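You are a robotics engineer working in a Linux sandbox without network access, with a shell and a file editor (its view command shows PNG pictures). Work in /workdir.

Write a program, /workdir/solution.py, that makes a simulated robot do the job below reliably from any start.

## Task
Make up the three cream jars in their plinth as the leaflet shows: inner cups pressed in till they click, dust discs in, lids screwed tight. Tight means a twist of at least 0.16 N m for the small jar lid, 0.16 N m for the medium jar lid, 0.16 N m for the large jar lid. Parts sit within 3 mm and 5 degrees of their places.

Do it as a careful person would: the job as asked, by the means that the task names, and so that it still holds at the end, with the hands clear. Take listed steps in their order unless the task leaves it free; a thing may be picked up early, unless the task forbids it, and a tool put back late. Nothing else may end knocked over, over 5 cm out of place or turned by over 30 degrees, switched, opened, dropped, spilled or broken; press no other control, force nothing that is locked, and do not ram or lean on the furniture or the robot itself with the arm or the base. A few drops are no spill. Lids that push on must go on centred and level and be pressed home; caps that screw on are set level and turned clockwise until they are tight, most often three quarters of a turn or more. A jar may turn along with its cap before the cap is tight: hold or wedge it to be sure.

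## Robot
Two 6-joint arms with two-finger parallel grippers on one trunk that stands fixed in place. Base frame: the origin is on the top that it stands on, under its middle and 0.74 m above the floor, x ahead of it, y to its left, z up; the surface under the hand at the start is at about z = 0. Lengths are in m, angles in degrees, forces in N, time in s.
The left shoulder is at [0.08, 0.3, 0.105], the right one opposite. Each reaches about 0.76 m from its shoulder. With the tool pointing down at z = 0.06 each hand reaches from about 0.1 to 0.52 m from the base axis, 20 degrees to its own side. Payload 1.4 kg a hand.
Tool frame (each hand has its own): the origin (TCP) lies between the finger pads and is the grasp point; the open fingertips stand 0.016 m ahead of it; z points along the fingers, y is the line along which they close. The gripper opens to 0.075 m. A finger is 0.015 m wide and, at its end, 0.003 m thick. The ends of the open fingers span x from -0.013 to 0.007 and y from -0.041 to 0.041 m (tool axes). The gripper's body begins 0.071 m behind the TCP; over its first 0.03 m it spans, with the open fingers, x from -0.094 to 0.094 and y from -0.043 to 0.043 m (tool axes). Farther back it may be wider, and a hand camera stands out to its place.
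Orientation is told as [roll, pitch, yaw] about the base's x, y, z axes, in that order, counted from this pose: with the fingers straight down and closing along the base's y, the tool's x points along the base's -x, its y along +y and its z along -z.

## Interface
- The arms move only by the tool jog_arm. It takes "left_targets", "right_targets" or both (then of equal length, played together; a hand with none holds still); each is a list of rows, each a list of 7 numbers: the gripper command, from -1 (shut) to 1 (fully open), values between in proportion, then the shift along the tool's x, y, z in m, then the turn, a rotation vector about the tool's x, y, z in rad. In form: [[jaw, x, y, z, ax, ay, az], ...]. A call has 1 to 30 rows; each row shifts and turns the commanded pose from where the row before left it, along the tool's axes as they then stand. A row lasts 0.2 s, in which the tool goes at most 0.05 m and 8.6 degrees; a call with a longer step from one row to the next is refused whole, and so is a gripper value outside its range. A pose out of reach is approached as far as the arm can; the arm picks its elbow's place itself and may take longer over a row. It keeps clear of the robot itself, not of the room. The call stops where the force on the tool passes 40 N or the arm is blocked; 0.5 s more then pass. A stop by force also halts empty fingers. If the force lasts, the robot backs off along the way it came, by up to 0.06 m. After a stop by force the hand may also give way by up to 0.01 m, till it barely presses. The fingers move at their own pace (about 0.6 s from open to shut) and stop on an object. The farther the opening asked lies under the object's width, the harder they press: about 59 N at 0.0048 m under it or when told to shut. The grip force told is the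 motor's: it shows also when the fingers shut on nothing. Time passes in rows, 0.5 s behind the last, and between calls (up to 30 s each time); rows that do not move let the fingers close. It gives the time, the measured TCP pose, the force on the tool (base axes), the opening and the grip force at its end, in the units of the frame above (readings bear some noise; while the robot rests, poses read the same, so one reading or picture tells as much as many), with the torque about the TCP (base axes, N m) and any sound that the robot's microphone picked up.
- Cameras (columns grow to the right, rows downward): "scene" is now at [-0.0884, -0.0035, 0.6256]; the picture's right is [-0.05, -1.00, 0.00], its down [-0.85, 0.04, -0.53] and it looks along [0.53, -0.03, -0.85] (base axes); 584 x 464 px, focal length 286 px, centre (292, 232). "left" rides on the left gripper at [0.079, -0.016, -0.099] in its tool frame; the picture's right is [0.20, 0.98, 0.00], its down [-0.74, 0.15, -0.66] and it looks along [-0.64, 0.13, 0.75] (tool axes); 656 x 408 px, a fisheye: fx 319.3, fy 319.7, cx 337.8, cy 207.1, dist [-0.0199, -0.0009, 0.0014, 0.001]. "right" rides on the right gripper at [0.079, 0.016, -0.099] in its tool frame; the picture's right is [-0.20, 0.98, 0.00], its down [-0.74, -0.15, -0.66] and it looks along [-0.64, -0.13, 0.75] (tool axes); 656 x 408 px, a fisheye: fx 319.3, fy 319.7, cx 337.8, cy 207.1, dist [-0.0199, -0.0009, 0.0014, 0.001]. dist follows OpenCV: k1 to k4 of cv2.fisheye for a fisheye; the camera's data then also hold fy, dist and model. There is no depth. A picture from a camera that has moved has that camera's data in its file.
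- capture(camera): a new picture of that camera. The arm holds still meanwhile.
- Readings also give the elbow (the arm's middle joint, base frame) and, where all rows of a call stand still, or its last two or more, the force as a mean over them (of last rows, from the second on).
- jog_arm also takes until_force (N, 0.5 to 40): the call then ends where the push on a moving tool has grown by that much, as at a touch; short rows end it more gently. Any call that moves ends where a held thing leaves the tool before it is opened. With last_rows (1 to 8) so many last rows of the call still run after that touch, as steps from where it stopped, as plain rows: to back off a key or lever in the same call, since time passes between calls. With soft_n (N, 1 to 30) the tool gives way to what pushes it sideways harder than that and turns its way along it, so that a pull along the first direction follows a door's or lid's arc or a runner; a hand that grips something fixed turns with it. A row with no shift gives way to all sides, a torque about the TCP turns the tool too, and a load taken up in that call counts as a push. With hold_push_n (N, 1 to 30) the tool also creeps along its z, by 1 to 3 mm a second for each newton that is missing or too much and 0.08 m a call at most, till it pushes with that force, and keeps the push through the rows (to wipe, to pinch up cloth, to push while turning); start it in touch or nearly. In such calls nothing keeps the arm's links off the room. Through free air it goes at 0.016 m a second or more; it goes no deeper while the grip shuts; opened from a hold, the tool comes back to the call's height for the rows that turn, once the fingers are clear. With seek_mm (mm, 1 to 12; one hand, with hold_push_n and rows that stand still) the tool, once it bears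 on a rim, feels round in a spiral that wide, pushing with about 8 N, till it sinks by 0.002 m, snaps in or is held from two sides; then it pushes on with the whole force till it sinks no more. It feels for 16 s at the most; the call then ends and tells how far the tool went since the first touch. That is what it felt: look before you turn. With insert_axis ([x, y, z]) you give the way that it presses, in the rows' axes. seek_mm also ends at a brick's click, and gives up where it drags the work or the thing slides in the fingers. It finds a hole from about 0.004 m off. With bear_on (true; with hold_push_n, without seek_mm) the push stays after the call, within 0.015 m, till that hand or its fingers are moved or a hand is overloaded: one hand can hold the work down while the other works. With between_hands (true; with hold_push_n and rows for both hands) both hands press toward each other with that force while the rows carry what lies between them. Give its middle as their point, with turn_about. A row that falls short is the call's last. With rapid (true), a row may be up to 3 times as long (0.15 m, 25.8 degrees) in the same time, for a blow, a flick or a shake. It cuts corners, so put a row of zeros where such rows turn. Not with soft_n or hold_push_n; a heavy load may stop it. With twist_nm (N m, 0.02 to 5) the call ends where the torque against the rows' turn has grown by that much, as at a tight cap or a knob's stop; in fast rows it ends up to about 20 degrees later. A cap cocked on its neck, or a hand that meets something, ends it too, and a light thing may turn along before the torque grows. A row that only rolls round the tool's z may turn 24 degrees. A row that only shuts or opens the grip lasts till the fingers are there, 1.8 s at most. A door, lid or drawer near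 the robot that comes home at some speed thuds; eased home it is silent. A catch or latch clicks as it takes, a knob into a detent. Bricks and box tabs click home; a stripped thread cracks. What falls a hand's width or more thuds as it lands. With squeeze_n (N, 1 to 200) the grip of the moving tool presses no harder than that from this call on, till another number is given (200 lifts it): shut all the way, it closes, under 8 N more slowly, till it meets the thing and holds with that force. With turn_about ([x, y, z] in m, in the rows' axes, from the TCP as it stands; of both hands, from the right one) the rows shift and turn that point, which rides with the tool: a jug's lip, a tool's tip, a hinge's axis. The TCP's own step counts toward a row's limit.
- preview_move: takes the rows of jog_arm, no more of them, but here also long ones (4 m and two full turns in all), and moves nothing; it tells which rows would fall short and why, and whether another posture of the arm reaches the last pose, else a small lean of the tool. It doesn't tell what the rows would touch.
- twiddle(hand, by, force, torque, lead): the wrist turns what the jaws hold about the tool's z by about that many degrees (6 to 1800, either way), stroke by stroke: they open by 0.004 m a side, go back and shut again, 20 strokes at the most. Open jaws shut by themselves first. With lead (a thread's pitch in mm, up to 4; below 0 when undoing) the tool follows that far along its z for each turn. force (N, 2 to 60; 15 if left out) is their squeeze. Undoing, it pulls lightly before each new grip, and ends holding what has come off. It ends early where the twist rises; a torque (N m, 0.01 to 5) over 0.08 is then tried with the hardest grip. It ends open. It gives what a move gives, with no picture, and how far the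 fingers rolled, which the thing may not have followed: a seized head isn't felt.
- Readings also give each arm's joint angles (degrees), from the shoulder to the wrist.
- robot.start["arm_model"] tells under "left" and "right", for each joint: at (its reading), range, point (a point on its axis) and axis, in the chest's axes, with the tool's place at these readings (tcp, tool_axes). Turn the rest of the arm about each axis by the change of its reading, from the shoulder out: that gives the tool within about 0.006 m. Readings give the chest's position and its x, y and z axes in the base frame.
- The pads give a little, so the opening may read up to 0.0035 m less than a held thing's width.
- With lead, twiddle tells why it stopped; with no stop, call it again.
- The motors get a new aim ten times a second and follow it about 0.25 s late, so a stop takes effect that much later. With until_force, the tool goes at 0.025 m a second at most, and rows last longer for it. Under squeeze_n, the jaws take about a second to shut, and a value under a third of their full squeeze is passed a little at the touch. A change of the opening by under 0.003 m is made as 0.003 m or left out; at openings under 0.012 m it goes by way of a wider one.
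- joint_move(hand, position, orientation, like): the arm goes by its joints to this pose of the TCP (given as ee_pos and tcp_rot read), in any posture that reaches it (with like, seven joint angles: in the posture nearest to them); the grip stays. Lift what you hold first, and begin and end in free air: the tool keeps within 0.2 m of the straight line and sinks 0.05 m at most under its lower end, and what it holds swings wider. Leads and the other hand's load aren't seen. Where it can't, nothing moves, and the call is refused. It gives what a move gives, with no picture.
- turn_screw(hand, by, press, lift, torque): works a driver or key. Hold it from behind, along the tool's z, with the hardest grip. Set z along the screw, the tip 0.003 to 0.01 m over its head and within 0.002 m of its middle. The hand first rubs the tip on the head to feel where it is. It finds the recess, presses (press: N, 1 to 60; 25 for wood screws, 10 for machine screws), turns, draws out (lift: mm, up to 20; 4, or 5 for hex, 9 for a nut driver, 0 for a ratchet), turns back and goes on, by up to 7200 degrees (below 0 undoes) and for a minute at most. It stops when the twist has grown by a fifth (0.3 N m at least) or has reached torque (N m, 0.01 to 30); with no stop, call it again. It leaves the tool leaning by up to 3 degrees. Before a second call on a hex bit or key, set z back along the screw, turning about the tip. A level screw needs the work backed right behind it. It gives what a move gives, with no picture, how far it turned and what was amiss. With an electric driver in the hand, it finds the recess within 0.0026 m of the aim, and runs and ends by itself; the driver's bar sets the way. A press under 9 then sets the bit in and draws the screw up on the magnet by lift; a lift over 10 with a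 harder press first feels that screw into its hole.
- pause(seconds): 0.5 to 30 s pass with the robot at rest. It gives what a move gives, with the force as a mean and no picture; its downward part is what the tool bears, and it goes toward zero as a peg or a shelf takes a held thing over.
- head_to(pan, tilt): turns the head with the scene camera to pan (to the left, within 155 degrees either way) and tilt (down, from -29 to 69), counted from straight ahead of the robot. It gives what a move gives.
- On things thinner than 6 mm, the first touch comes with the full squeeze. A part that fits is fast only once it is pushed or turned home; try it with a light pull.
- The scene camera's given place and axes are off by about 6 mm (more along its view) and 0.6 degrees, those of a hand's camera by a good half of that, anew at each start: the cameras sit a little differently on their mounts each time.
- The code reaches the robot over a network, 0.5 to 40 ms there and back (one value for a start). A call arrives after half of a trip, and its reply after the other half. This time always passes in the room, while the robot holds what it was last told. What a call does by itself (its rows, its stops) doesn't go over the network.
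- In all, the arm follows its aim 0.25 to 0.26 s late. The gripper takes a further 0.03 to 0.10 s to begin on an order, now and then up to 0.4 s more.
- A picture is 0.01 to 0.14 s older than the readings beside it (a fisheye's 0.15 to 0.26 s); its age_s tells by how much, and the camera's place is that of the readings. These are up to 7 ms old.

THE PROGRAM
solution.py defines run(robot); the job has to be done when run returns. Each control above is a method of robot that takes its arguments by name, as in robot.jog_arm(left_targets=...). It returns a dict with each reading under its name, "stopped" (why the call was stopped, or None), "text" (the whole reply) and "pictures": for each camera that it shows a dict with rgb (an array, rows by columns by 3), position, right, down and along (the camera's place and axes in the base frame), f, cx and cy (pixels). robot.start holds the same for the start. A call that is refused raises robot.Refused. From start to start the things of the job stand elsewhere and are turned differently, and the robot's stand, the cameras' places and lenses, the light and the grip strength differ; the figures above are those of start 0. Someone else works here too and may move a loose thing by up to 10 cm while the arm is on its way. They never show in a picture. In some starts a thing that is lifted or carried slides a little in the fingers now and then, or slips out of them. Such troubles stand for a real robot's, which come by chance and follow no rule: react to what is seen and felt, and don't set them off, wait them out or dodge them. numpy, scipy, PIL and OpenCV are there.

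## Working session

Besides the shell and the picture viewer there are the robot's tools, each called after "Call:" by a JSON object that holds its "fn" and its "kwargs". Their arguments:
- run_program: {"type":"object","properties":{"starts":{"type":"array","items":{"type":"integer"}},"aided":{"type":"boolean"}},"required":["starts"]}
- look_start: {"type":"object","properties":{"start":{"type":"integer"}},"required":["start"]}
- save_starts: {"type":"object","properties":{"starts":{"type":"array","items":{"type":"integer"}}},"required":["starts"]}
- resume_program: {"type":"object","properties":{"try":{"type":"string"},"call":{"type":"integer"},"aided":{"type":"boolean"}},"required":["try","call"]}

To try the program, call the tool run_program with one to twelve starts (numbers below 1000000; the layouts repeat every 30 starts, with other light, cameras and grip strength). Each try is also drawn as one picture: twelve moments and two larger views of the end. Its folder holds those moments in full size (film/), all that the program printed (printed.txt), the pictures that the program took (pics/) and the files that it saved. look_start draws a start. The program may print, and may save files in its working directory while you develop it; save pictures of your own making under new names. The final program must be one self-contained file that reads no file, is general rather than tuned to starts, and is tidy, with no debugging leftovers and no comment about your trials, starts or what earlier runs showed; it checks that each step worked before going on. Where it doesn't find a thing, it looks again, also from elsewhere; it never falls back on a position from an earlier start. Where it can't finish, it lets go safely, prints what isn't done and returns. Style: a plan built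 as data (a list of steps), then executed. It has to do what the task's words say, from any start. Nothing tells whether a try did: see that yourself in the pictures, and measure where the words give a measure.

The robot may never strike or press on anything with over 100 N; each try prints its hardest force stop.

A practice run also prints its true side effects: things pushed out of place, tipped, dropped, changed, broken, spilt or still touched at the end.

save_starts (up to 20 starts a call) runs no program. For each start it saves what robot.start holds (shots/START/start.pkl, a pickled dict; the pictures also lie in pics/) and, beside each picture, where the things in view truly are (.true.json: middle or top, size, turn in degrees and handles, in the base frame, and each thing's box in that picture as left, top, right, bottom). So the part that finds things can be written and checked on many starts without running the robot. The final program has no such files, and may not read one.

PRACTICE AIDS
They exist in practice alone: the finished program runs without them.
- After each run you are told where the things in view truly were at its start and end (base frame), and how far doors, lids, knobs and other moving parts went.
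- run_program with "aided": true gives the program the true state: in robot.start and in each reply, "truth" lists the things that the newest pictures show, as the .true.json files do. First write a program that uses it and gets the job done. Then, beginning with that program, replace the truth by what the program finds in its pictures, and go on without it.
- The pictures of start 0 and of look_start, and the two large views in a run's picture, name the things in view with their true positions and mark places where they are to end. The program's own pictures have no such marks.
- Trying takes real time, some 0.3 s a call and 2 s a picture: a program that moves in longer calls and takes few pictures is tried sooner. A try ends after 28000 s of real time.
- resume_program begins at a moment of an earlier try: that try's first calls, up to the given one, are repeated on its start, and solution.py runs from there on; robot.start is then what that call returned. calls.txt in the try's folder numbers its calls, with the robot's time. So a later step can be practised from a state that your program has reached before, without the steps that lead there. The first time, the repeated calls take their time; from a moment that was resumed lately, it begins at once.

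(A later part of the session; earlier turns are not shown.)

```bash
cd /workdir && wc -l src/*.py && cat build.py && cat src/a_math.py src/b_shapes.py
```

```text
  103 src/a_math.py
  240 src/b_shapes.py
  186 src/c_vision.py
  239 src/d_arm.py
  111 src/e_bench.py
  186 src/f_search.py
  207 src/g_moves.py
  141 src/h_grasps.py
  230 src/i_cell.py
  299 src/j_steps.py
 1942 total
"build.py [dev]: joins src/*.py into solution.py; dev appends the tracing wrapper"
import sys,glob,re
parts=[re.sub(r'^from [a-z]_\w+ import \*\n','\n',open(f).read()).strip('\n') for f in sorted(glob.glob('/workdir/src/?_*.py'))]
text='\n\n\n'.join(parts)+'\n'
if len(sys.argv)>1: text+='\n\n'+open('/workdir/dev/trace.py').read()
open('/workdir/solution.py','w').write(text);compile(text,'solution.py','exec');print(text.count('\n'),'lines')
"""Makes up three cream jars in their plinth, in the leaflet's order: jars, cups, discs, lids.

All places are told in a room frame that is tied to the plinth. Each arm is calibrated against the
plinth with its hand camera, and each part is found by fitting its edges to the pictures.
"""
import contextlib
import functools
import itertools
from dataclasses import dataclass

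import cv2
import numpy as np
from scipy.optimize import least_squares, linear_sum_assignment
from scipy.spatial import ConvexHull

# ---------------------------------------------------------------- poses

DEG = np.pi / 180
X_AXIS, Y_AXIS, UP = np.eye(3)
TOOL_DOWN = np.diag([-1.0, 1.0, -1.0])


def rot(vector):
    return cv2.Rodrigues(np.asarray(vector, float))[0]


def rotvec(R):
    axis = np.array([R[2, 1] - R[1, 2], R[0, 2] - R[2, 0], R[1, 0] - R[0, 1]]) / 2
    sine, cosine = np.linalg.norm(axis), (np.trace(R) - 1) / 2
    if sine < 1e-6:
        return axis if cosine > 0 else cv2.Rodrigues(np.array(R))[0].ravel()
    return axis / sine * np.arctan2(sine, cosine)


def pose(R=np.eye(3), p=(0, 0, 0)):
    M = np.eye(4)
    M[:3, :3], M[:3, 3] = R, p
    return M


def inverse(M):
    return pose(M[:3, :3].T, -M[:3, :3].T @ M[:3, 3])


def carry(M, points):
    return np.asarray(points) @ M[:3, :3].T + M[:3, 3]


def step_pose(step):
    """The pose of a shift and a rotation vector."""
    return pose(rot(step[3:]), step[:3])


def pose_step(M):
    return np.r_[M[:3, 3], rotvec(M[:3, :3])]


def shifted(M, shift):
    return pose(M[:3, :3], M[:3, 3] + shift)


def unit(v):
    v = np.asarray(v, float)
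    return v / (np.linalg.norm(v, axis=-1, keepdims=True) + 1e-12)


def dot(a, b):
    return (a * b).sum(-1)


def angle(a, b):
    return np.arccos(np.clip(dot(unit(a), unit(b)), -1, 1))


def swing(a, b):
    """The least rotation that takes direction a to direction b."""
    return rot(unit(np.cross(a, b)) * angle(a, b))


def heading(yaw):
    return np.array([np.cos(yaw), np.sin(yaw), 0.0])


def wrap(value, period=2 * np.pi):
    return (value + period / 2) % period - period / 2


def between(A, B, share):
    turn = rotvec(A[:3, :3].T @ B[:3, :3])
    return pose(A[:3, :3] @ rot(turn * share), A[:3, 3] + (B[:3, 3] - A[:3, 3]) * share)


def tilt(M):
    return angle(M[:3, 2], UP)


def bearing(v):
    return np.arctan2(v[1], v[0])


def turned(M, R, point):
    """A pose turned about a point."""
    return pose(R, point - R @ point) @ M
from a_math import *
# ---------------------------------------------------------------- shapes

# Colour keys: which of a picture's three channels rises on stepping onto a face across its edge.
LIGHT, PINK, GOLD = np.eye(3)
DARK, ANY, UNSEEN = -LIGHT, np.zeros(3), np.full(3, np.nan)
CHANNELS = np.array([[0.33, 0.34, 0.33], [1.0, -1.0, 0.0], [0.5, 0.25, -0.75]], np.float32)


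class Ring:
    """A solid ring or cylinder about the z axis."""

    def __init__(self, inner, outer, low, high):
        self.inner, self.outer, self.low, self.high = inner, outer, low, high

    def cuts(self, points, eye, margin):
        """Whether the solid, grown by margin, stands between each point and the eye."""
        ray = eye - points
        rise = np.where(np.abs(ray[:, 2]) < 1e-9, 1e-9, ray[:, 2])
        ends = (np.array([[self.low - margin], [self.high + margin]]) - points[:, 2]) / rise
        first, last = ends.min(0).clip(0, 1), ends.max(0).clip(0, 1)
        start, ray = points[:, :2], ray[:, :2]
        nearest = np.clip(-dot(start, ray) / (dot(ray, ray) + 1e-12), first, last)
        radius = [np.linalg.norm(start + t[:, None] * ray, axis=1) for t in (nearest, first, last)]
        return ((last > first) & (radius[0] < self.outer + margin)
                & (np.maximum(radius[1], radius[2]) > self.inner - margin))

    def gap(self, points):
        """About how far each point lies outside the solid."""
        radius, z = np.hypot(points[:, 0], points[:, 1]), points[:, 2]
        return np.max([radius - self.outer, z - self.high, self.low - z], axis=0)

    def corners(self):
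        turn = np.arange(24) * 15 * DEG
        return np.array([[self.outer * np.cos(a), self.outer * np.sin(a), z]
                         for a in turn for z in (self.low, self.high)])


class Hull:
    """A convex solid."""

    def __init__(self, vertices):
        self.vertices = np.array(vertices, float)
        self.planes = np.unique(ConvexHull(self.vertices).equations.round(7), axis=0)

    def cuts(self, points, eye, margin):
        depth = points @ self.planes[:, :3].T + self.planes[:, 3] - margin
        rate = (eye - points) @ self.planes[:, :3].T
        rate = np.where(np.abs(rate) < 1e-12, 1e-12, rate)
        first = np.where(rate < 0, -depth / rate, 0).max(1).clip(0, None)
        last = np.where(rate > 0, -depth / rate, 1).min(1).clip(None, 1)
        return last > first

    def gap(self, points):
        return (points @ self.planes[:, :3].T + self.planes[:, 3]).max(1)

    def corners(self):
        return self.vertices


def box(xs, ys, zs):
    return Hull(list(itertools.product(xs, ys, zs)))


def block(half_x, half_y, low, high):
    return box((-half_x, half_x), (-half_y, half_y), (low, high))


def edge(points, tangents, face, other, outline, crease=UNSEEN, fillet=0.0):
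    """Samples of an edge between two faces, as rows.

    outline is the colour key where just one of the faces shows, crease the key for stepping onto
    the first face where both show."""
    n = len(points)
    columns = [points, tangents, face, other, outline, crease]
    return np.hstack([np.broadcast_to(c, (n, 3)) for c in columns] + [np.full((n, 1), fillet)])


def line(a, b, face, other, outline, crease=UNSEEN, fillet=0.0, count=10):
    a, b = np.array(a, float), np.array(b, float)
    share = (np.arange(count) + 0.7) / (count + 0.4)
    return edge(a + (b - a) * share[:, None], unit(b - a), face, other, outline, crease, fillet)


def circle(radius, z, face, wall, outline, crease=UNSEEN, count=56):
    """The edge between a flat face and a wall that looks outward (1) or inward (-1)."""
    turn = (np.arange(count) + 0.5) * 2 * np.pi / count
    radial = np.c_[np.cos(turn), np.sin(turn), np.zeros(count)]
    return edge(radial * radius + UP * z, np.cross(UP, radial), face, wall * radial, outline, crease)


def underside(radius, z):
    """A circle that counts only when it is seen from below."""
    rows = circle(radius, z, -UP, 1, LIGHT, LIGHT)
    rows[:, 9:12] = 0.05 * rows[:, 9:12] - UP
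    return rows


def square(middle, half, face, wall, outline, crease=UNSEEN, fillet=0.0, counts=(10, 10)):
    """The same as circle, for a rectangle."""
    rows = []
    for (out, along), sign in itertools.product(((0, 1), (1, 0)), (1, -1)):
        normal, span = sign * np.eye(3)[out], np.eye(3)[along] * half[along]
        centre = np.array(middle) + normal * half[out]
        rows.append(line(centre - span, centre + span, face, wall * normal, outline, crease, fillet,
                         counts[along]))
    return np.vstack(rows)


def posts(half, low, high, outline, crease=UNSEEN, fillet=0.0, count=8):
    """The four upright edges of a block."""
    return np.vstack([line((a * half[0], b * half[1], low), (a * half[0], b * half[1], high),
                           a * X_AXIS, b * Y_AXIS, outline, crease, fillet, count)
                      for a, b in itertools.product((1, -1), repeat=2)])


class Shape:
    """A thing's solids, its edges and its round walls (radius, low, high, colour key)."""

    def __init__(self, solids, edges, walls=()):
        self.solids, self.edges, self.walls = solids, np.vstack(edges), walls
        self.corners = np.vstack([solid.corners() for solid in solids])
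        self.middle = (self.corners.min(0) + self.corners.max(0)) / 2
        self.extent = np.linalg.norm(self.corners - self.middle, axis=1).max()

    def gap(self, points):
        return np.min([solid.gap(points) for solid in self.solids], axis=0)

    def hides(self, points, eye, margin):
        return np.any([solid.cuts(points, eye, margin) for solid in self.solids], axis=0)

    def contour(self, eye):
        """Edge points, their outward directions, colour keys and visibility, as seen from eye."""
        rows = [self.edges]
        for (radius, low, high, key), side in itertools.product(self.walls, (1, -1)):
            spread = np.arccos(min(1.0, radius / (np.hypot(*eye[:2]) + 1e-9)))
            radial = heading(np.arctan2(eye[1], eye[0]) + side * spread)
            toward = side * np.cross(radial, UP)
            rows.append(line(radius * radial + UP * low, radius * radial + UP * high,
                             radial + toward, radial - toward, key, count=8))
        rows = np.vstack(rows)
        points, tangents, face, other, outline, crease = np.split(rows[:, :18], 6, axis=1)
        sight = unit(eye - points)
        facing = np.c_[dot(face, sight), dot(other, sight)]
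        both = facing.min(1) > 0
        outward = unit(np.cross(tangents, sight))
        outward *= np.sign(dot(outward, np.where(both[:, None], other - face, other + face)))[:, None]
        keys = np.where(both[:, None], crease, outline)
        points = points + outward * rows[:, 18:]
        seen = (facing.max(1) > 0.03) & ~np.isnan(keys[:, 0]) & ~self.hides(points, eye, -0.0003)
        return points, outward, np.nan_to_num(keys), seen


def jar_shape(half, height):
    shoulder, neck, bore, fillet = height - 0.0088, half - 0.0037, half - 0.007, 0.0015
    core = (half - fillet, half - fillet)
    edges = [square((0, 0, shoulder - fillet), core, UP, 1, PINK, fillet=fillet),
             square((0, 0, fillet), core, -UP, 1, PINK, fillet=fillet),
             posts(core, fillet, shoulder - fillet, PINK, fillet=fillet),
             circle(neck, height, UP, 1, PINK), circle(bore, height, UP, -1, LIGHT, LIGHT)]
    solids = [block(half - fillet / 2, half - fillet / 2, fillet / 2, shoulder - fillet / 2),
              Ring(bore, neck, shoulder - fillet, height)]
    return Shape(solids, edges)


def cup_shape(half, height):
    flange, body, bore, lip, foot = half - 0.0046, half - 0.0071, half - 0.009, 0.0015, 0.002
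    edges = [circle(flange, height, UP, 1, ANY, ANY), circle(bore, height, UP, -1, LIGHT, LIGHT),
             circle(body, foot, -UP, 1, ANY, ANY)]
    solids = [Ring(bore, body, foot, height - lip), Ring(bore, flange, height - lip, height),
              Ring(0, bore, 0, foot)]
    return Shape(solids, edges, [(body, foot, height - lip, ANY)])


def disc_shape(half, height):
    radius, plug, deck, plate, tab = half - 0.005, half - 0.0105, 0.0077, 0.0015, (0.00855, 0.00125)
    edges = [circle(radius, deck, UP, 1, LIGHT, LIGHT, count=72),
             square((0, 0, height), tab, UP, 1, ANY, ANY, counts=(8, 1)),
             square((0, 0, deck), tab, -UP, 1, ANY, counts=(8, 1)),
             posts(tab, deck, height, ANY, count=3),
             underside(radius, deck - plate), underside(plug, 0)]
    solids = [Ring(0, plug, 0, deck - plate), Ring(0, radius, deck - plate, deck), block(*tab, deck, height)]
    return Shape(solids, edges)


def lid_shape(half, height):
    bore = half - 0.002
    edges = [circle(half, height - 0.0003, UP, 1, GOLD, ANY), circle(half, 0, -UP, 1, GOLD),
             circle(bore, 0, -UP, -1, ANY, ANY)]
    solids = [Ring(bore, half, 0, height), Ring(0, half, height - 0.002, height)]
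    return Shape(solids, edges, [(half, 0, height, GOLD)])


# A finger's sections from its tip back: z, near x, far x, inner and outer y beyond the half opening.
FINGER = np.array([[15.5, 6.8, -5.0, 0.15, 2.75], [-11.3, 6.8, -28.2, 0.9, 7.5], [-44, 7, -58, 3.1, 21.1]]) / 1000
TIP = FINGER[0, 0]
BITE = 0.006         # how far behind the tips the fingers bear on a part


@functools.cache
def hand_shape(opening):
    solids, edges = [box((-0.09, 0.012), (-0.06, 0.06), (-0.1, -0.066))], []
    for side in (1, -1):
        rings = np.array([[(x, side * (opening / 2 + y), z)
                           for x, y in ((close, inner), (close, outer), (far, outer), (far, inner))]
                          for z, close, far, inner, outer in FINGER])
        solids.append(Hull(np.vstack([rings[2], rings[2] + (0, side * 0.003, -0.025)])))
        for level, (end, root) in enumerate(zip(rings, rings[1:])):
            across, along = end + root - np.roll(end + root, 1, 0), end - root + np.roll(end - root, 1, 0)
            faces = side * unit(np.cross(across, along))
            solids.append(Hull(np.vstack([end, root])))
            edges += [line(end[k], root[k], faces[k], faces[(k + 1) % 4], DARK, count=12) for k in (0, 1, 3)]
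            if level == 0:
                edges += [line(end[k - 1], end[k], UP, faces[k], DARK, count=3) for k in (0, 1)]
    return Shape(solids, edges)


# The plinth's frame lies in the middle of its top.
PLINTH_HALF, PLINTH_TOP, POCKET_DEPTH = (0.044, 0.128), 0.032, 0.0092
POCKETS = [(0.005, 0.084, 0.0217), (0.005, 0.008, 0.0257), (0.005, -0.076, 0.0297)]
BOARD_HALF, BOARD_TOP, BOARD_SHIFT = (0.14, 0.335), 0.008, 0.002


def plinth_shape():
    """A floor's edge is hollow, so its key is the other way round."""
    wide, long = PLINTH_HALF
    edges = [square((0, 0, 0), PLINTH_HALF, UP, 1, DARK, LIGHT, counts=(10, 30))]
    spans, done = [], long
    for x, y, half in POCKETS:
        edges += [square((x, y, 0), (half, half), UP, -1, DARK, LIGHT),
                  square((x, y, -POCKET_DEPTH), (half, half), UP, -1, UNSEEN, DARK)]
        spans += [((-wide, wide), (y + half, done)), ((-wide, x - half), (y - half, y + half)),
                  ((x + half, wide), (y - half, y + half))]
        done = y - half
    spans.append(((-wide, wide), (-long, done)))
    heights = (BOARD_TOP - PLINTH_TOP, 0)
    return Shape([box(xs, ys, heights) for xs, ys in spans], edges)


PLINTH = plinth_shape()
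```

```bash
cd /workdir && cat src/c_vision.py
```

```text
from b_shapes import *
# ---------------------------------------------------------------- pictures and edge fitting

EDGE_BIAS = 0.25     # pixels by which an edge is seen toward its bright side
GOLD_BIAS = 0.4      # pixels by which a gold thing looks smaller than it is
EDGE_NOISE = 0.7     # pixels; generous, since neighbouring samples err alike
PAD = 64


def camera_pose(data):
    left, _, right = np.linalg.svd(np.array([data["right"], data["down"], data["along"]]).T)
    return pose(left @ right, data["position"])


class Lens:
    def __init__(self, data):
        self.focal = np.array([data["f"], data.get("fy", data["f"])])
        self.centre = np.array([data["cx"], data["cy"]])
        self.dist = data.get("dist")
        self.size = np.array(data["rgb"].shape[1::-1])

    def project(self, points):
        if self.dist is None:
            return points[..., :2] / np.maximum(points[..., 2:], 1e-6) * self.focal + self.centre
        off = np.linalg.norm(points[..., :2], axis=-1, keepdims=True) + 1e-12
        theta = np.arctan2(off, points[..., 2:])
        bent = theta * np.polyval([*self.dist[::-1], 1], theta ** 2)
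        return points[..., :2] / off * bent * self.focal + self.centre

    def covers(self, pixels, margin=4):
        inside = ((pixels > margin) & (pixels < self.size - 1 - margin)).all(-1)
        if self.dist is None:
            return inside
        return inside & (np.linalg.norm((pixels - self.centre) / self.focal, axis=-1) < 0.98)


@dataclass
class Fit:
    pose: np.ndarray      # in the room
    info: np.ndarray      # inverse covariance of a step in the thing's own axes, by its edges alone
    support: float        # share of the edges in view that the picture bears out
    view: float           # share of the edges facing the camera that are in view
    count: int            # edge samples borne out
    breadth: float = 0.0  # the support across the way that the fewest of these edges run

    @property
    def evidence(self):
        """Edge samples borne out, less a share of those that are not."""
        return self.count * (1 - 0.6 * (1 - self.support) / max(self.support, 0.01))


def shares(pixels):
    """How much of a contour's length each of its samples stands for."""
    apart = ((pixels[:, None] - pixels) ** 2).sum(2)
    lengths = 1 / np.exp(-apart / (0.004 * apart.max() + 1e-9)).sum(1)
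    return lengths / lengths.sum()


class Picture(Lens):
    """A picture with its camera's pose in the room and the things known to stand in the way."""

    def __init__(self, data, camera, blockers=()):
        super().__init__(data)
        self.camera, self.blockers = camera, list(blockers)
        self.rgb = np.float32(data["rgb"])
        self.channels = self.rgb @ CHANNELS.T
        grain = self.channels - cv2.blur(self.channels, (3, 3))
        self.faint = 1.5 + 2.0 * np.median(np.abs(grain[::3, ::3]), axis=(0, 1))
        self.slopes = {}

    def pixels(self, points):
        return self.project(carry(inverse(self.camera), points))

    def hidden(self, points, blockers=(), margin=0.0012):
        found = np.zeros(len(points), bool)
        rays = unit(points - self.camera[:3, 3])
        for shape, place in [*self.blockers, *blockers]:
            toward = carry(place, shape.middle) - self.camera[:3, 3]
            close = toward @ toward - (rays @ toward) ** 2 < (shape.extent + margin) ** 2
            if close.any():
                back = inverse(place)
                found[close] |= shape.hides(carry(back, points[close]), carry(back, self.camera[:3, 3]), margin)
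        return found

    def edges(self, shape, place, blockers=()):
        """A shape's edge samples in view: points, pixels, normals, keys, and their share of all."""
        points, outward, keys, seen = shape.contour(carry(inverse(place), self.camera[:3, 3]))
        points, outward, keys = points[seen], outward[seen], keys[seen]
        there = carry(place, points)
        pixels = self.pixels(there)
        tangents = np.cross(outward @ place[:3, :3].T, there - self.camera[:3, 3])
        along = unit(self.pixels(there + 1e-3 * tangents) - pixels)
        normals = np.c_[-along[:, 1], along[:, 0]]
        normals *= np.sign(dot(normals, self.pixels(carry(place, points + 1e-4 * outward)) - pixels))[:, None]
        keep = self.covers(pixels) & ~self.hidden(there, blockers)
        return points[keep], pixels[keep], normals[keep], keys[keep], keep.sum() / max(len(keep), 1)

    def measure(self, pixels, normals, keys, reach):
        """How far along each normal the likeliest edge lies, and how clear it is (0 to 1)."""
        steps = np.arange(-reach - 1.5, reach + 1.6, 0.5)
        across = pixels[:, None] + steps[None, :, None] * normals[:, None]
        along = np.c_[-normals[:, 1], normals[:, 0]][:, None]
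        left, centre, right = (cv2.remap(self.channels, np.float32(across + k * along), None, cv2.INTER_LINEAR,
                                         borderMode=cv2.BORDER_REPLICATE) / self.faint for k in (-1.2, 0, 1.2))
        profile, steps = (left + centre + right) / 3, steps[1:-1]
        rise, skew = profile[:, :-2] - profile[:, 2:], (left - right)[:, 1:-1] / 2.4
        keyed = np.abs(keys).sum(1, keepdims=True) > 0
        strength = np.where(keyed, dot(rise, keys[:, None]).clip(0), np.linalg.norm(rise * [1, 0.5, 0.5], axis=2))
        peaks = np.zeros_like(strength)
        middle = strength[:, 2:-2]
        peaks[:, 2:-2] = middle * ((middle >= strength[:, 1:-3]) & (middle >= strength[:, 3:-1]))
        best = np.argmax(peaks / (peaks + 4) * np.exp(-0.5 * (steps / reach) ** 2), 1).clip(2, len(steps) - 3)
        rows, near = np.arange(len(best)), np.arange(-2, 3)
        weights = (strength[rows[:, None], best[:, None] + near] - 0.4 * strength[rows, best, None]).clip(1e-9)
        offsets = steps[best] + 0.5 * (weights @ near) / weights.sum(1)
        offsets += EDGE_BIAS * np.tanh(rise[rows, best, 0] / 3) + GOLD_BIAS * (keys @ GOLD)
        askew = np.linalg.norm(skew[rows, best] * np.where(keyed, np.abs(keys), [1, 0.5, 0.5]), axis=1)
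        return offsets, ((peaks[rows, best] - 0.7) / 1.5).clip(0, 1) * (1.5 - 2 * askew / (peaks[rows, best] + 1e-9)).clip(0, 1)

    def fit(self, shape, place, prior, blockers=(), reaches=(4, 3, 2, 1.5)):
        """Moves a shape onto its edges. prior(pose) gives misfits in standard deviations."""
        for reach in reaches:
            points, pixels, normals, keys, view = self.edges(shape, place, blockers)
            if len(points) < 8:
                return Fit(place, np.zeros((6, 6)), 0.0, view, 0)
            offsets, clear = self.measure(pixels, normals, keys, reach)
            moved = self.pixels(carry(place, points + 1e-5 * np.eye(3)[:, None]))
            pull = dot(moved - pixels, normals).T / 1e-5
            slope = np.c_[pull, np.cross(points, pull)]
            misfit = prior(place)
            bias = np.stack([prior(place @ step_pose(1e-5 * e)) - misfit for e in np.eye(6)], 1) / 1e-5
            step = np.zeros(6)
            for width in (reach, reach / 2, reach / 3, reach / 3):
                weights = clear / (1 + ((offsets - slope @ step) / width) ** 2) / EDGE_NOISE ** 2
                info = slope.T @ (weights[:, None] * slope)
                step = np.linalg.solve(info + bias.T @ bias + np.eye(6),
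                                       slope.T @ (weights * offsets) - bias.T @ misfit)
            place = place @ step_pose(step)
            borne = clear * np.exp(-0.5 * ((offsets - slope @ step) / 0.7) ** 2)
        lengths = borne * shares(pixels)
        breadth = np.linalg.eigvalsh(normals.T @ (lengths[:, None] * normals))[0]
        return Fit(place, info, float(lengths.sum()), view, int(borne.sum()), float(breadth))

    def slope(self, blur):
        if blur not in self.slopes:
            soft = cv2.GaussianBlur(self.channels, (0, 0), blur) * blur / self.faint
            planes = [np.pad(np.gradient(soft, axis=a), ((PAD, PAD), (PAD, PAD), (0, 0))) for a in (1, 0)]
            self.slopes[blur] = [np.ascontiguousarray(p.transpose(2, 0, 1), np.float32) for p in planes]
        return self.slopes[blur]

    def search(self, shape, places, reach, blockers=(), keep=3):
        """Slides each guess across the picture by up to reach (m); gives the best few poses."""
        found = []
        for place in places:
            _, pixels, normals, keys, _ = self.edges(shape, place, blockers)
            if len(pixels) < 8:
                continue
            sight = place[:3, 3] - self.camera[:3, 3]
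            span = int(min(PAD - 2, reach * self.focal[0] / np.linalg.norm(sight) + 1))
            stride = 1 if span < 10 else 2
            slope_x, slope_y = self.slope(0.8 * stride)
            shifts = np.mgrid[-span:span + 1:stride, -span:span + 1:stride].reshape(2, -1).T
            column, row = (np.round(pixels).astype(int) + PAD).T
            index = np.ravel_multi_index((np.abs(keys).argmax(1), row, column), slope_x.shape)
            index = index[:, None] + shifts @ [1, slope_x.shape[2]]
            x, y, nx, ny = slope_x.take(index), slope_y.take(index), *np.float32(normals.T[:, :, None])
            sign = np.float32(keys.sum(1, keepdims=True))
            rise = -(x * nx + y * ny)
            rise = (np.where(sign == 0, np.abs(rise), rise * sign) - np.abs(x * ny - y * nx)).clip(0)
            scores = (rise / (rise + 1.5)).sum(0) / (len(pixels) + 10)
            side = unit(np.cross(sight, self.camera[:3, 1]))
            ways = np.array([side, unit(np.cross(sight, side))])
            rates = (self.pixels(place[:3, 3] + 1e-4 * ways) - self.pixels(place[:3, 3])) / 1e-4
            found.append((scores.max(), shifted(place, np.linalg.solve(rates.T, shifts[scores.argmax()]) @ ways)))
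        return [place for _, place in sorted(found, key=lambda item: -item[0])[:keep]]

    def find(self, shape, places, reach, prior, blockers=(), keep=3):
        fits = [self.fit(shape, place, prior(place), blockers)
                for place in self.search(shape, places, reach, blockers, keep)]
        return max(fits, key=lambda fit: fit.evidence, default=Fit(places[0], np.zeros((6, 6)), 0.0, 0.0, 0))


def near(place, shift, turn):
    """A prior: about this pose, within shift (m) and turn (rad) along its own axes."""
    back, spread = inverse(place), np.r_[np.broadcast_to(shift, 3), np.broadcast_to(turn, 3)]
    return lambda other: pose_step(back @ other) / spread
```

```bash
cd /workdir && cat src/d_arm.py src/e_bench.py
```

```text
from c_vision import *
# ---------------------------------------------------------------- the arm's chain and its errors

JOINTS = [0, 1, 3, 4, 5, 6]
# Errors of an arm: its base (shift, turn), its joints' zeros, its camera's mount (shift, turn).
ERROR_MEAN = np.r_[0.003, 0, -0.003, 0, -0.9 * DEG, 0, np.zeros(12)]
ERROR_SPREAD = np.r_[0.012, 0.01, 0.005, np.array([0.5, 0.5, 1, 0.7, 0.7, 0.7, 2.5, 2, 2.5]) * DEG,
                     [0.004] * 3, [0.25 * DEG] * 3]
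VIEW_SPREAD = np.r_[[0.0005] * 3, [0.13 * DEG] * 3]
CALIBRATION_VIEWS, MOST_VIEWS = 8, 24


class Chain:
    """The arm's joints as the motors read them, and where the tool then truly is."""

    def __init__(self, start, side):
        model, chest = start["arm_model"][side], np.array(start["chest position"])
        self.home, self.limits = np.radians(model["at"])[JOINTS], np.radians(model["range"])[JOINTS]
        self.limits[2, 0] = 20 * DEG
        self.points, self.axes = np.array(model["point"])[JOINTS] + chest, unit(np.array(model["axis"])[JOINTS])
        left, _, right = np.linalg.svd(np.array(model["tool_axes"]).T)
        self.tool = pose(left @ right, model["tcp"] + chest)
        self.told_mount = inverse(self.read(self.home)) @ camera_pose(start["pictures"][side])
        self.errors = ERROR_MEAN.copy()
        self.views, self.finger_views = [], []

    def links(self, joints):
        M, points, axes = np.eye(4), [], []
        for point, axis, turn in zip(self.points, self.axes, joints - self.home):
            points.append(carry(M, point))
            axes.append(M[:3, :3] @ axis)
            R = rot(axis * turn)
            M = M @ pose(R, point - R @ point)
        return M @ self.tool, np.array(points), np.array(axes)

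    def read(self, joints):
        return self.links(joints)[0]

    def true(self, joints, errors=None):
        errors = self.errors if errors is None else errors
        return step_pose(errors[:6]) @ self.read(joints + errors[6:12])

    def mount(self, errors=None):
        return step_pose((self.errors if errors is None else errors)[12:]) @ self.told_mount

    def solve(self, goal, joints):
        """The joints that read as this pose, or None."""
        for _ in range(14):
            M, points, axes = self.links(joints)
            miss = np.r_[goal[:3, 3] - M[:3, 3], 0.2 * rotvec(goal[:3, :3] @ M[:3, :3].T)]
            if np.linalg.norm(miss) < 2e-5:
                return joints
            slope = np.vstack([np.cross(axes, M[:3, 3] - points).T, 0.2 * axes.T])
            step = np.linalg.solve(slope.T @ slope + 1e-6 * np.eye(6), slope.T @ miss)
            joints = joints + step * min(1, 0.5 / np.abs(step).max())
        return None

    def reach(self, goal):
        """The joints that truly bring the tool to this pose, whatever their limits, or None."""
        out = goal[:3, 3] - self.points[0]
        azimuth = np.arctan2(out[1], out[0])
        yaw = np.arctan2(-goal[0, 1], goal[1, 1])
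        guess = np.array([-azimuth, 25 * DEG, 77 * DEG, 78 * DEG, 90 * DEG, wrap(yaw - azimuth)])
        if abs(guess[5]) > 150 * DEG:
            return None
        joints = self.solve(inverse(step_pose(self.errors[:6])) @ goal, guess)
        return None if joints is None else joints - self.errors[6:12]

    def room(self, joints):
        """How far the joints are from their limits."""
        return -np.inf if joints is None else np.minimum(joints - self.limits[:, 0], self.limits[:, 1] - joints).min()

    def learn_fingers(self, seen, info):
        """Takes in a view of the fingers: the tool's pose as seen from the camera."""
        spread = np.linalg.inv(info + np.eye(6)) + np.diag(VIEW_SPREAD ** 2) / 4
        self.finger_views.append((inverse(seen), np.linalg.cholesky(np.linalg.inv(spread)).T))
        self.adjust()

    def learn_plinth(self, joints, seen, info, plinth):
        """Takes in a view of the plinth: its pose as seen from the camera at these joints."""
        spread = np.linalg.inv(info + np.eye(6)) + np.diag(VIEW_SPREAD ** 2)
        self.views.append((joints, inverse(seen), np.linalg.cholesky(np.linalg.inv(spread)).T, plinth))
        if len(self.views) > MOST_VIEWS:
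            apart = [min(np.linalg.norm(a[0] - b[0]) for b in self.views if b is not a) for a in self.views]
            self.views.pop(int(np.argmin(apart)))
        self.adjust()

    def adjust(self):
        def misfit(errors):
            mount = self.mount(errors)
            rows = [weight @ pose_step(back @ inverse(self.true(joints, errors) @ mount) @ plinth)
                    for joints, back, weight, plinth in self.views]
            rows += [weight @ pose_step(back @ inverse(mount)) for back, weight in self.finger_views]
            return np.concatenate(rows + [(errors - ERROR_MEAN) / ERROR_SPREAD])

        self.errors = least_squares(misfit, self.errors, x_scale=ERROR_SPREAD, loss="soft_l1", f_scale=2,
                                    max_nfev=6 if len(self.views) < 10 else 3).x


# ---------------------------------------------------------------- moving an arm

OPEN = 0.075
PLAY = 0.13 * DEG           # backlash of the first joint, to either side
ROW_SHIFT, ROW_TURN = 0.035, 8 * DEG
JOINT_MARGIN = 1.5 * DEG


class Trouble(Exception):
    """A step did not go as it should."""


class Arm:
    """One arm. Its poses are the tool's true ones, in the room."""

    def __init__(self, robot, side):
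        self.robot, self.side, self.sign = robot, side, 1 if side == "left" else -1
        self.chain = Chain(robot.start, side)
        self.base = self.chain.points[0] * (1, 1, 0)
        self.trim = np.eye(4)        # what the last look found amiss with the calibration here
        self.jaw, self.play, self.joints = OPEN, np.zeros(6), self.chain.home
        self.held, self.grip = None, None       # the part in the fingers and its pose in the tool's frame
        self.snaps = 0
        self.take(robot.start)

    def take(self, reply):
        roll, pitch, yaw = np.radians(reply[f"{self.side}_tcp_rot"])
        self.read = pose(rot(UP * yaw) @ rot(Y_AXIS * pitch) @ rot(X_AXIS * roll) @ TOOL_DOWN,
                         reply[f"{self.side}_ee_pos"])
        told = np.radians(reply[f"{self.side}_joint angles"])[JOINTS]
        joints = self.chain.solve(self.read, told)
        joints = told if joints is None else joints
        self.play[0] = np.clip(self.play[0] - (joints[0] - self.joints[0]), -PLAY, PLAY)
        self.joints, self.reply = joints, reply
        self.opening = reply[f"{self.side}_gripper_width"]
        self.snaps += any(line.startswith("heard") and "snap" in line for line in reply["text"].splitlines())
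        return reply

    @property
    def tool(self):
        return self.trim @ self.chain.true(self.joints + self.play)

    def joints_for(self, goal):
        return self.chain.reach(inverse(self.trim) @ goal)

    def reaches(self, goal, margin=JOINT_MARGIN):
        return self.chain.room(self.joints_for(goal)) > margin

    def azimuth(self, point):
        return bearing(point - self.base)

    def leaned(self, goal, pivot=None, most=44 * DEG):
        """The pose, leaning outward about a point as far as the arm needs to reach it, or None."""
        across = np.cross(heading(self.azimuth(goal[:3, 3])), UP)
        for lean in np.r_[0:6 * DEG:DEG, 6 * DEG:44 * DEG:2 * DEG]:
            other = turned(goal, rot(across * lean), goal[:3, 3] if pivot is None else pivot)
            if lean <= most and self.reaches(other):
                return other
        return None

    def jog(self, steps, **options):
        """Plays steps of the tool in its own axes, and gives the last reply."""
        rows = [[2 * self.jaw / OPEN - 1, *map(float, step)] for step in steps]
        for first in range(0, len(rows), 30):
            reply = self.take(self.robot.jog_arm(**{f"{self.side}_targets": rows[first:first + 30]}, **options))
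            if self.held and "left the tool" in (reply["stopped"] or ""):
                self.lose()
            if reply["stopped"]:
                break
        return reply

    def lose(self):
        """Notes where the held part left the fingers."""
        part, self.held = self.held, None
        part.trace = carry(self.tool @ self.grip, part.shape.middle)
        self.spread(part.width + 0.012)
        raise Trouble("it slipped out of the fingers")

    def check_hold(self):
        if self.opening < max(0.0012, self.held.width - 0.012):
            self.lose()

    def masks(self, eye, point):
        """Whether the arm stands between an eye and a point."""
        joints = self.chain.links(self.joints)[1]
        bones = np.vstack([np.linspace(a, b, 8) for a, b in zip([self.base, *joints], joints)])
        return np.linalg.norm(np.cross(bones - eye, unit(point - eye)), axis=1).min() < 0.04

    def follow(self, reads, pace=1.0, **options):
        """Goes through poses as the motors read them."""
        steps = []
        for A, B in zip([self.read, *reads], reads):
            step = pose_step(inverse(A) @ B)
            count = int(max(np.linalg.norm(step[:3]) / ROW_SHIFT, np.linalg.norm(step[3:]) / ROW_TURN) / pace) + 1
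            marks = [between(A, B, k / count) for k in range(count + 1)]
            steps += [pose_step(inverse(a) @ b) for a, b in zip(marks, marks[1:])]
        return self.jog(steps, **options)

    def glide(self, goal, pace=1.0, **options):
        """Goes straight to a pose near by."""
        joints = self.joints_for(goal)
        if joints is None:
            return self.follow([self.read @ inverse(self.tool) @ goal], pace, **options)
        return self.follow([self.chain.read(joints - self.play)], pace, **options)

    def miss(self, goal, point=(0, 0, 0)):
        """By how much a point of the tool, and the tool's bearing, fall short of a goal."""
        tool = self.tool
        return carry(goal, point) - carry(tool, point), np.linalg.norm(rotvec(goal[:3, :3] @ tool[:3, :3].T))

    def settle(self, goal, within, point=(0, 0, 0), height=0.0015, tries=8):
        """Creeps up on a pose against the joints' friction; tells whether it got there."""
        for attempt in range(tries + 1):
            shift, turn = self.miss(goal, point)
            if np.hypot(*shift[:2]) < within and abs(shift[2]) < height and turn < 0.9 * DEG:
                return True
            if attempt == tries or self.glide(goal)["stopped"]:
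                return False

    def draw(self, goal):
        """Goes to a pose near by, and keeps on till the soft joints have followed."""
        way = unit(self.miss(goal)[0])
        for _ in range(4):
            if self.glide(goal, 0.5)["stopped"] or self.miss(goal)[0] @ way < 0.003:
                break

    def ease(self):
        """Takes off the push that the soft joints keep from a press."""
        self.still(12, hold_push_n=1)

    def still(self, rows, **options):
        return self.jog(np.zeros((rows, 6)), **options)

    def spread(self, opening):
        self.jaw = float(np.clip(opening, 0, OPEN))
        self.still(2)

    def shut(self, squeeze):
        self.jaw = 0.0
        self.still(6, squeeze_n=squeeze)
from d_arm import *
# ---------------------------------------------------------------- the parts and the bench

SIZES = {"small": 0.021, "medium": 0.025, "large": 0.029}      # half the width of a jar
HEIGHTS = {"jar": (0.038, 0.043, 0.046), "cup": (0.0345, 0.0395, 0.0425), "disc": (0.016,) * 3, "lid": (0.025,) * 3}
SHAPES = {"jar": jar_shape, "cup": cup_shape, "disc": disc_shape, "lid": lid_shape}
NAMES = {"jar": "outer jar", "cup": "inner cup", "disc": "dust disc", "lid": "jar lid"}


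class Part:
    """A part's frame lies in the middle of its bottom."""

    def __init__(self, kind, size):
        self.kind, self.size, self.name = kind, size, f"{list(SIZES)[size]} {NAMES[kind]}"
        self.half, self.height = list(SIZES.values())[size], HEIGHTS[kind][size]
        self.shape = SHAPES[kind](self.half, self.height)
        self.period = {"jar": 90 * DEG, "disc": 180 * DEG}.get(kind)
        self.width = {"jar": 2 * self.half, "cup": 2 * self.half - 0.01, "disc": 0.0025, "lid": 2 * self.half}[kind]
        self.tips = self.height - {"jar": 0.024, "cup": 0.008, "disc": 0.0068, "lid": 0.016}[kind]
        self.squeeze = {"jar": 25, "cup": 10, "disc": 15, "lid": 35}[kind]
        self.colour = {"jar": PINK, "lid": GOLD}.get(kind, LIGHT).argmax()
        self.pose = None
        self.sure = False        # seen by a hand camera at that pose
        self.trace = None        # where it left a hand, till it has been looked for there
        self.home = False        # put in its place
        self.clicked = False
        self.sweeps = 0

    @property
    def middle(self):
        return carry(self.pose, self.shape.middle)


def solid(*solids):
    return Shape(list(solids), [np.zeros((0, 19))])


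MAST = solid(Ring(0, 0.055, 0, 0.03), Ring(0, 0.035, 0, 0.6))
# The leaflet stands behind the board, and other people's things may lie beyond its far corners.
SURROUNDS = solid(Hull([(x, y, z) for x, z in ((0.16, -0.03), (0.27, 0.24), (0.4, 0.24), (0.4, -0.03))
                        for y in (-0.33, 0.33)]),
                  box((-0.03, 0.3), (0.375, 0.7), (-0.03, 0.06)), box((0.02, 0.3), (0.43, 0.7), (-0.03, 0.115)))


@functools.cache
def hand_points(opening):
    """Points on the outside of the hand."""
    levels = np.r_[TIP:-0.015:-0.005, -0.02:-0.07:-0.008]
    sections = np.array([np.interp(-levels, -FINGER[:, 0], column) for column in FINGER.T]).T
    fingers = [(x, side * (opening / 2 + y), z) for z, (_, close, far, inner, outer) in zip(levels, sections)
               for x in np.linspace(close, far, 4) for y in (inner, outer) for side in (1, -1)]
    body = itertools.product(np.linspace(-0.094, 0.098, 9), np.linspace(-0.045, 0.045, 5), (-0.071, -0.12))
    wrist = [(-0.044 + 0.055 * np.cos(a), 0.055 * np.sin(a), z) for a in np.arange(8) * 45 * DEG for z in (-0.17, -0.22)]
    return np.array([*fingers, *body, *wrist])


class Bench:
    """What is known of where things are."""

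    def __init__(self):
        self.plinth = self.board = None
        self.parts = {(kind, size): Part(kind, size) for kind in SHAPES for size in range(3)}

    def loose(self):
        return [part for part in self.parts.values() if not part.home]

    def stack(self, part):
        """The parts of the same jar."""
        return [self.parts[kind, part.size] for kind in SHAPES]

    def placed(self, but=()):
        return [(part.shape, part.pose) for part in self.parts.values() if part.pose is not None and part not in but]

    def things(self, but=()):
        return self.placed(but) + [(PLINTH, self.plinth)]

    def move_plinth(self, place):
        for part in self.parts.values():
            if part.home:
                part.pose = place @ inverse(self.plinth) @ part.pose
        self.plinth = place

    def on_plinth(self, points, margin=0.0):
        return (np.abs(carry(inverse(self.plinth), points)[..., :2]) - PLINTH_HALF).max(-1) < margin

    def off_board(self, points):
        """How far points lie outside the board's edge, along each of its axes."""
        return np.abs(carry(inverse(self.board), points)[..., :2]) - BOARD_HALF

    def ground(self, points, margin=0.0):
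        return np.where(self.off_board(points).max(-1) < margin, BOARD_TOP, 0.0)

    def clearance(self, points, but=()):
        """The least gap between these points and anything but the ground."""
        gaps = [0.05]
        for shape, place in [*self.things(but), (SURROUNDS, self.board @ pose(p=UP * PLINTH_TOP)), (MAST, np.eye(4))]:
            close = np.linalg.norm(points - carry(place, shape.middle), axis=1) < shape.extent + 0.03
            if close.any():
                gaps.append(shape.gap(carry(inverse(place), points[close])).min())
        return min(gaps)

    def headroom(self, points):
        return (points[:, 2] - self.ground(points, 0.002)).min()

    def seat(self, part):
        """Where a part is to end."""
        jar = self.parts["jar", part.size]
        if part is jar:
            return self.plinth @ pose(p=(*POCKETS[part.size][:2], -POCKET_DEPTH))
        rise = {"cup": 0.0015 - part.height, "disc": 0.0015 - 0.0062, "lid": -0.0085}[part.kind]
        return jar.pose @ pose(p=UP * (jar.height + rise))
```

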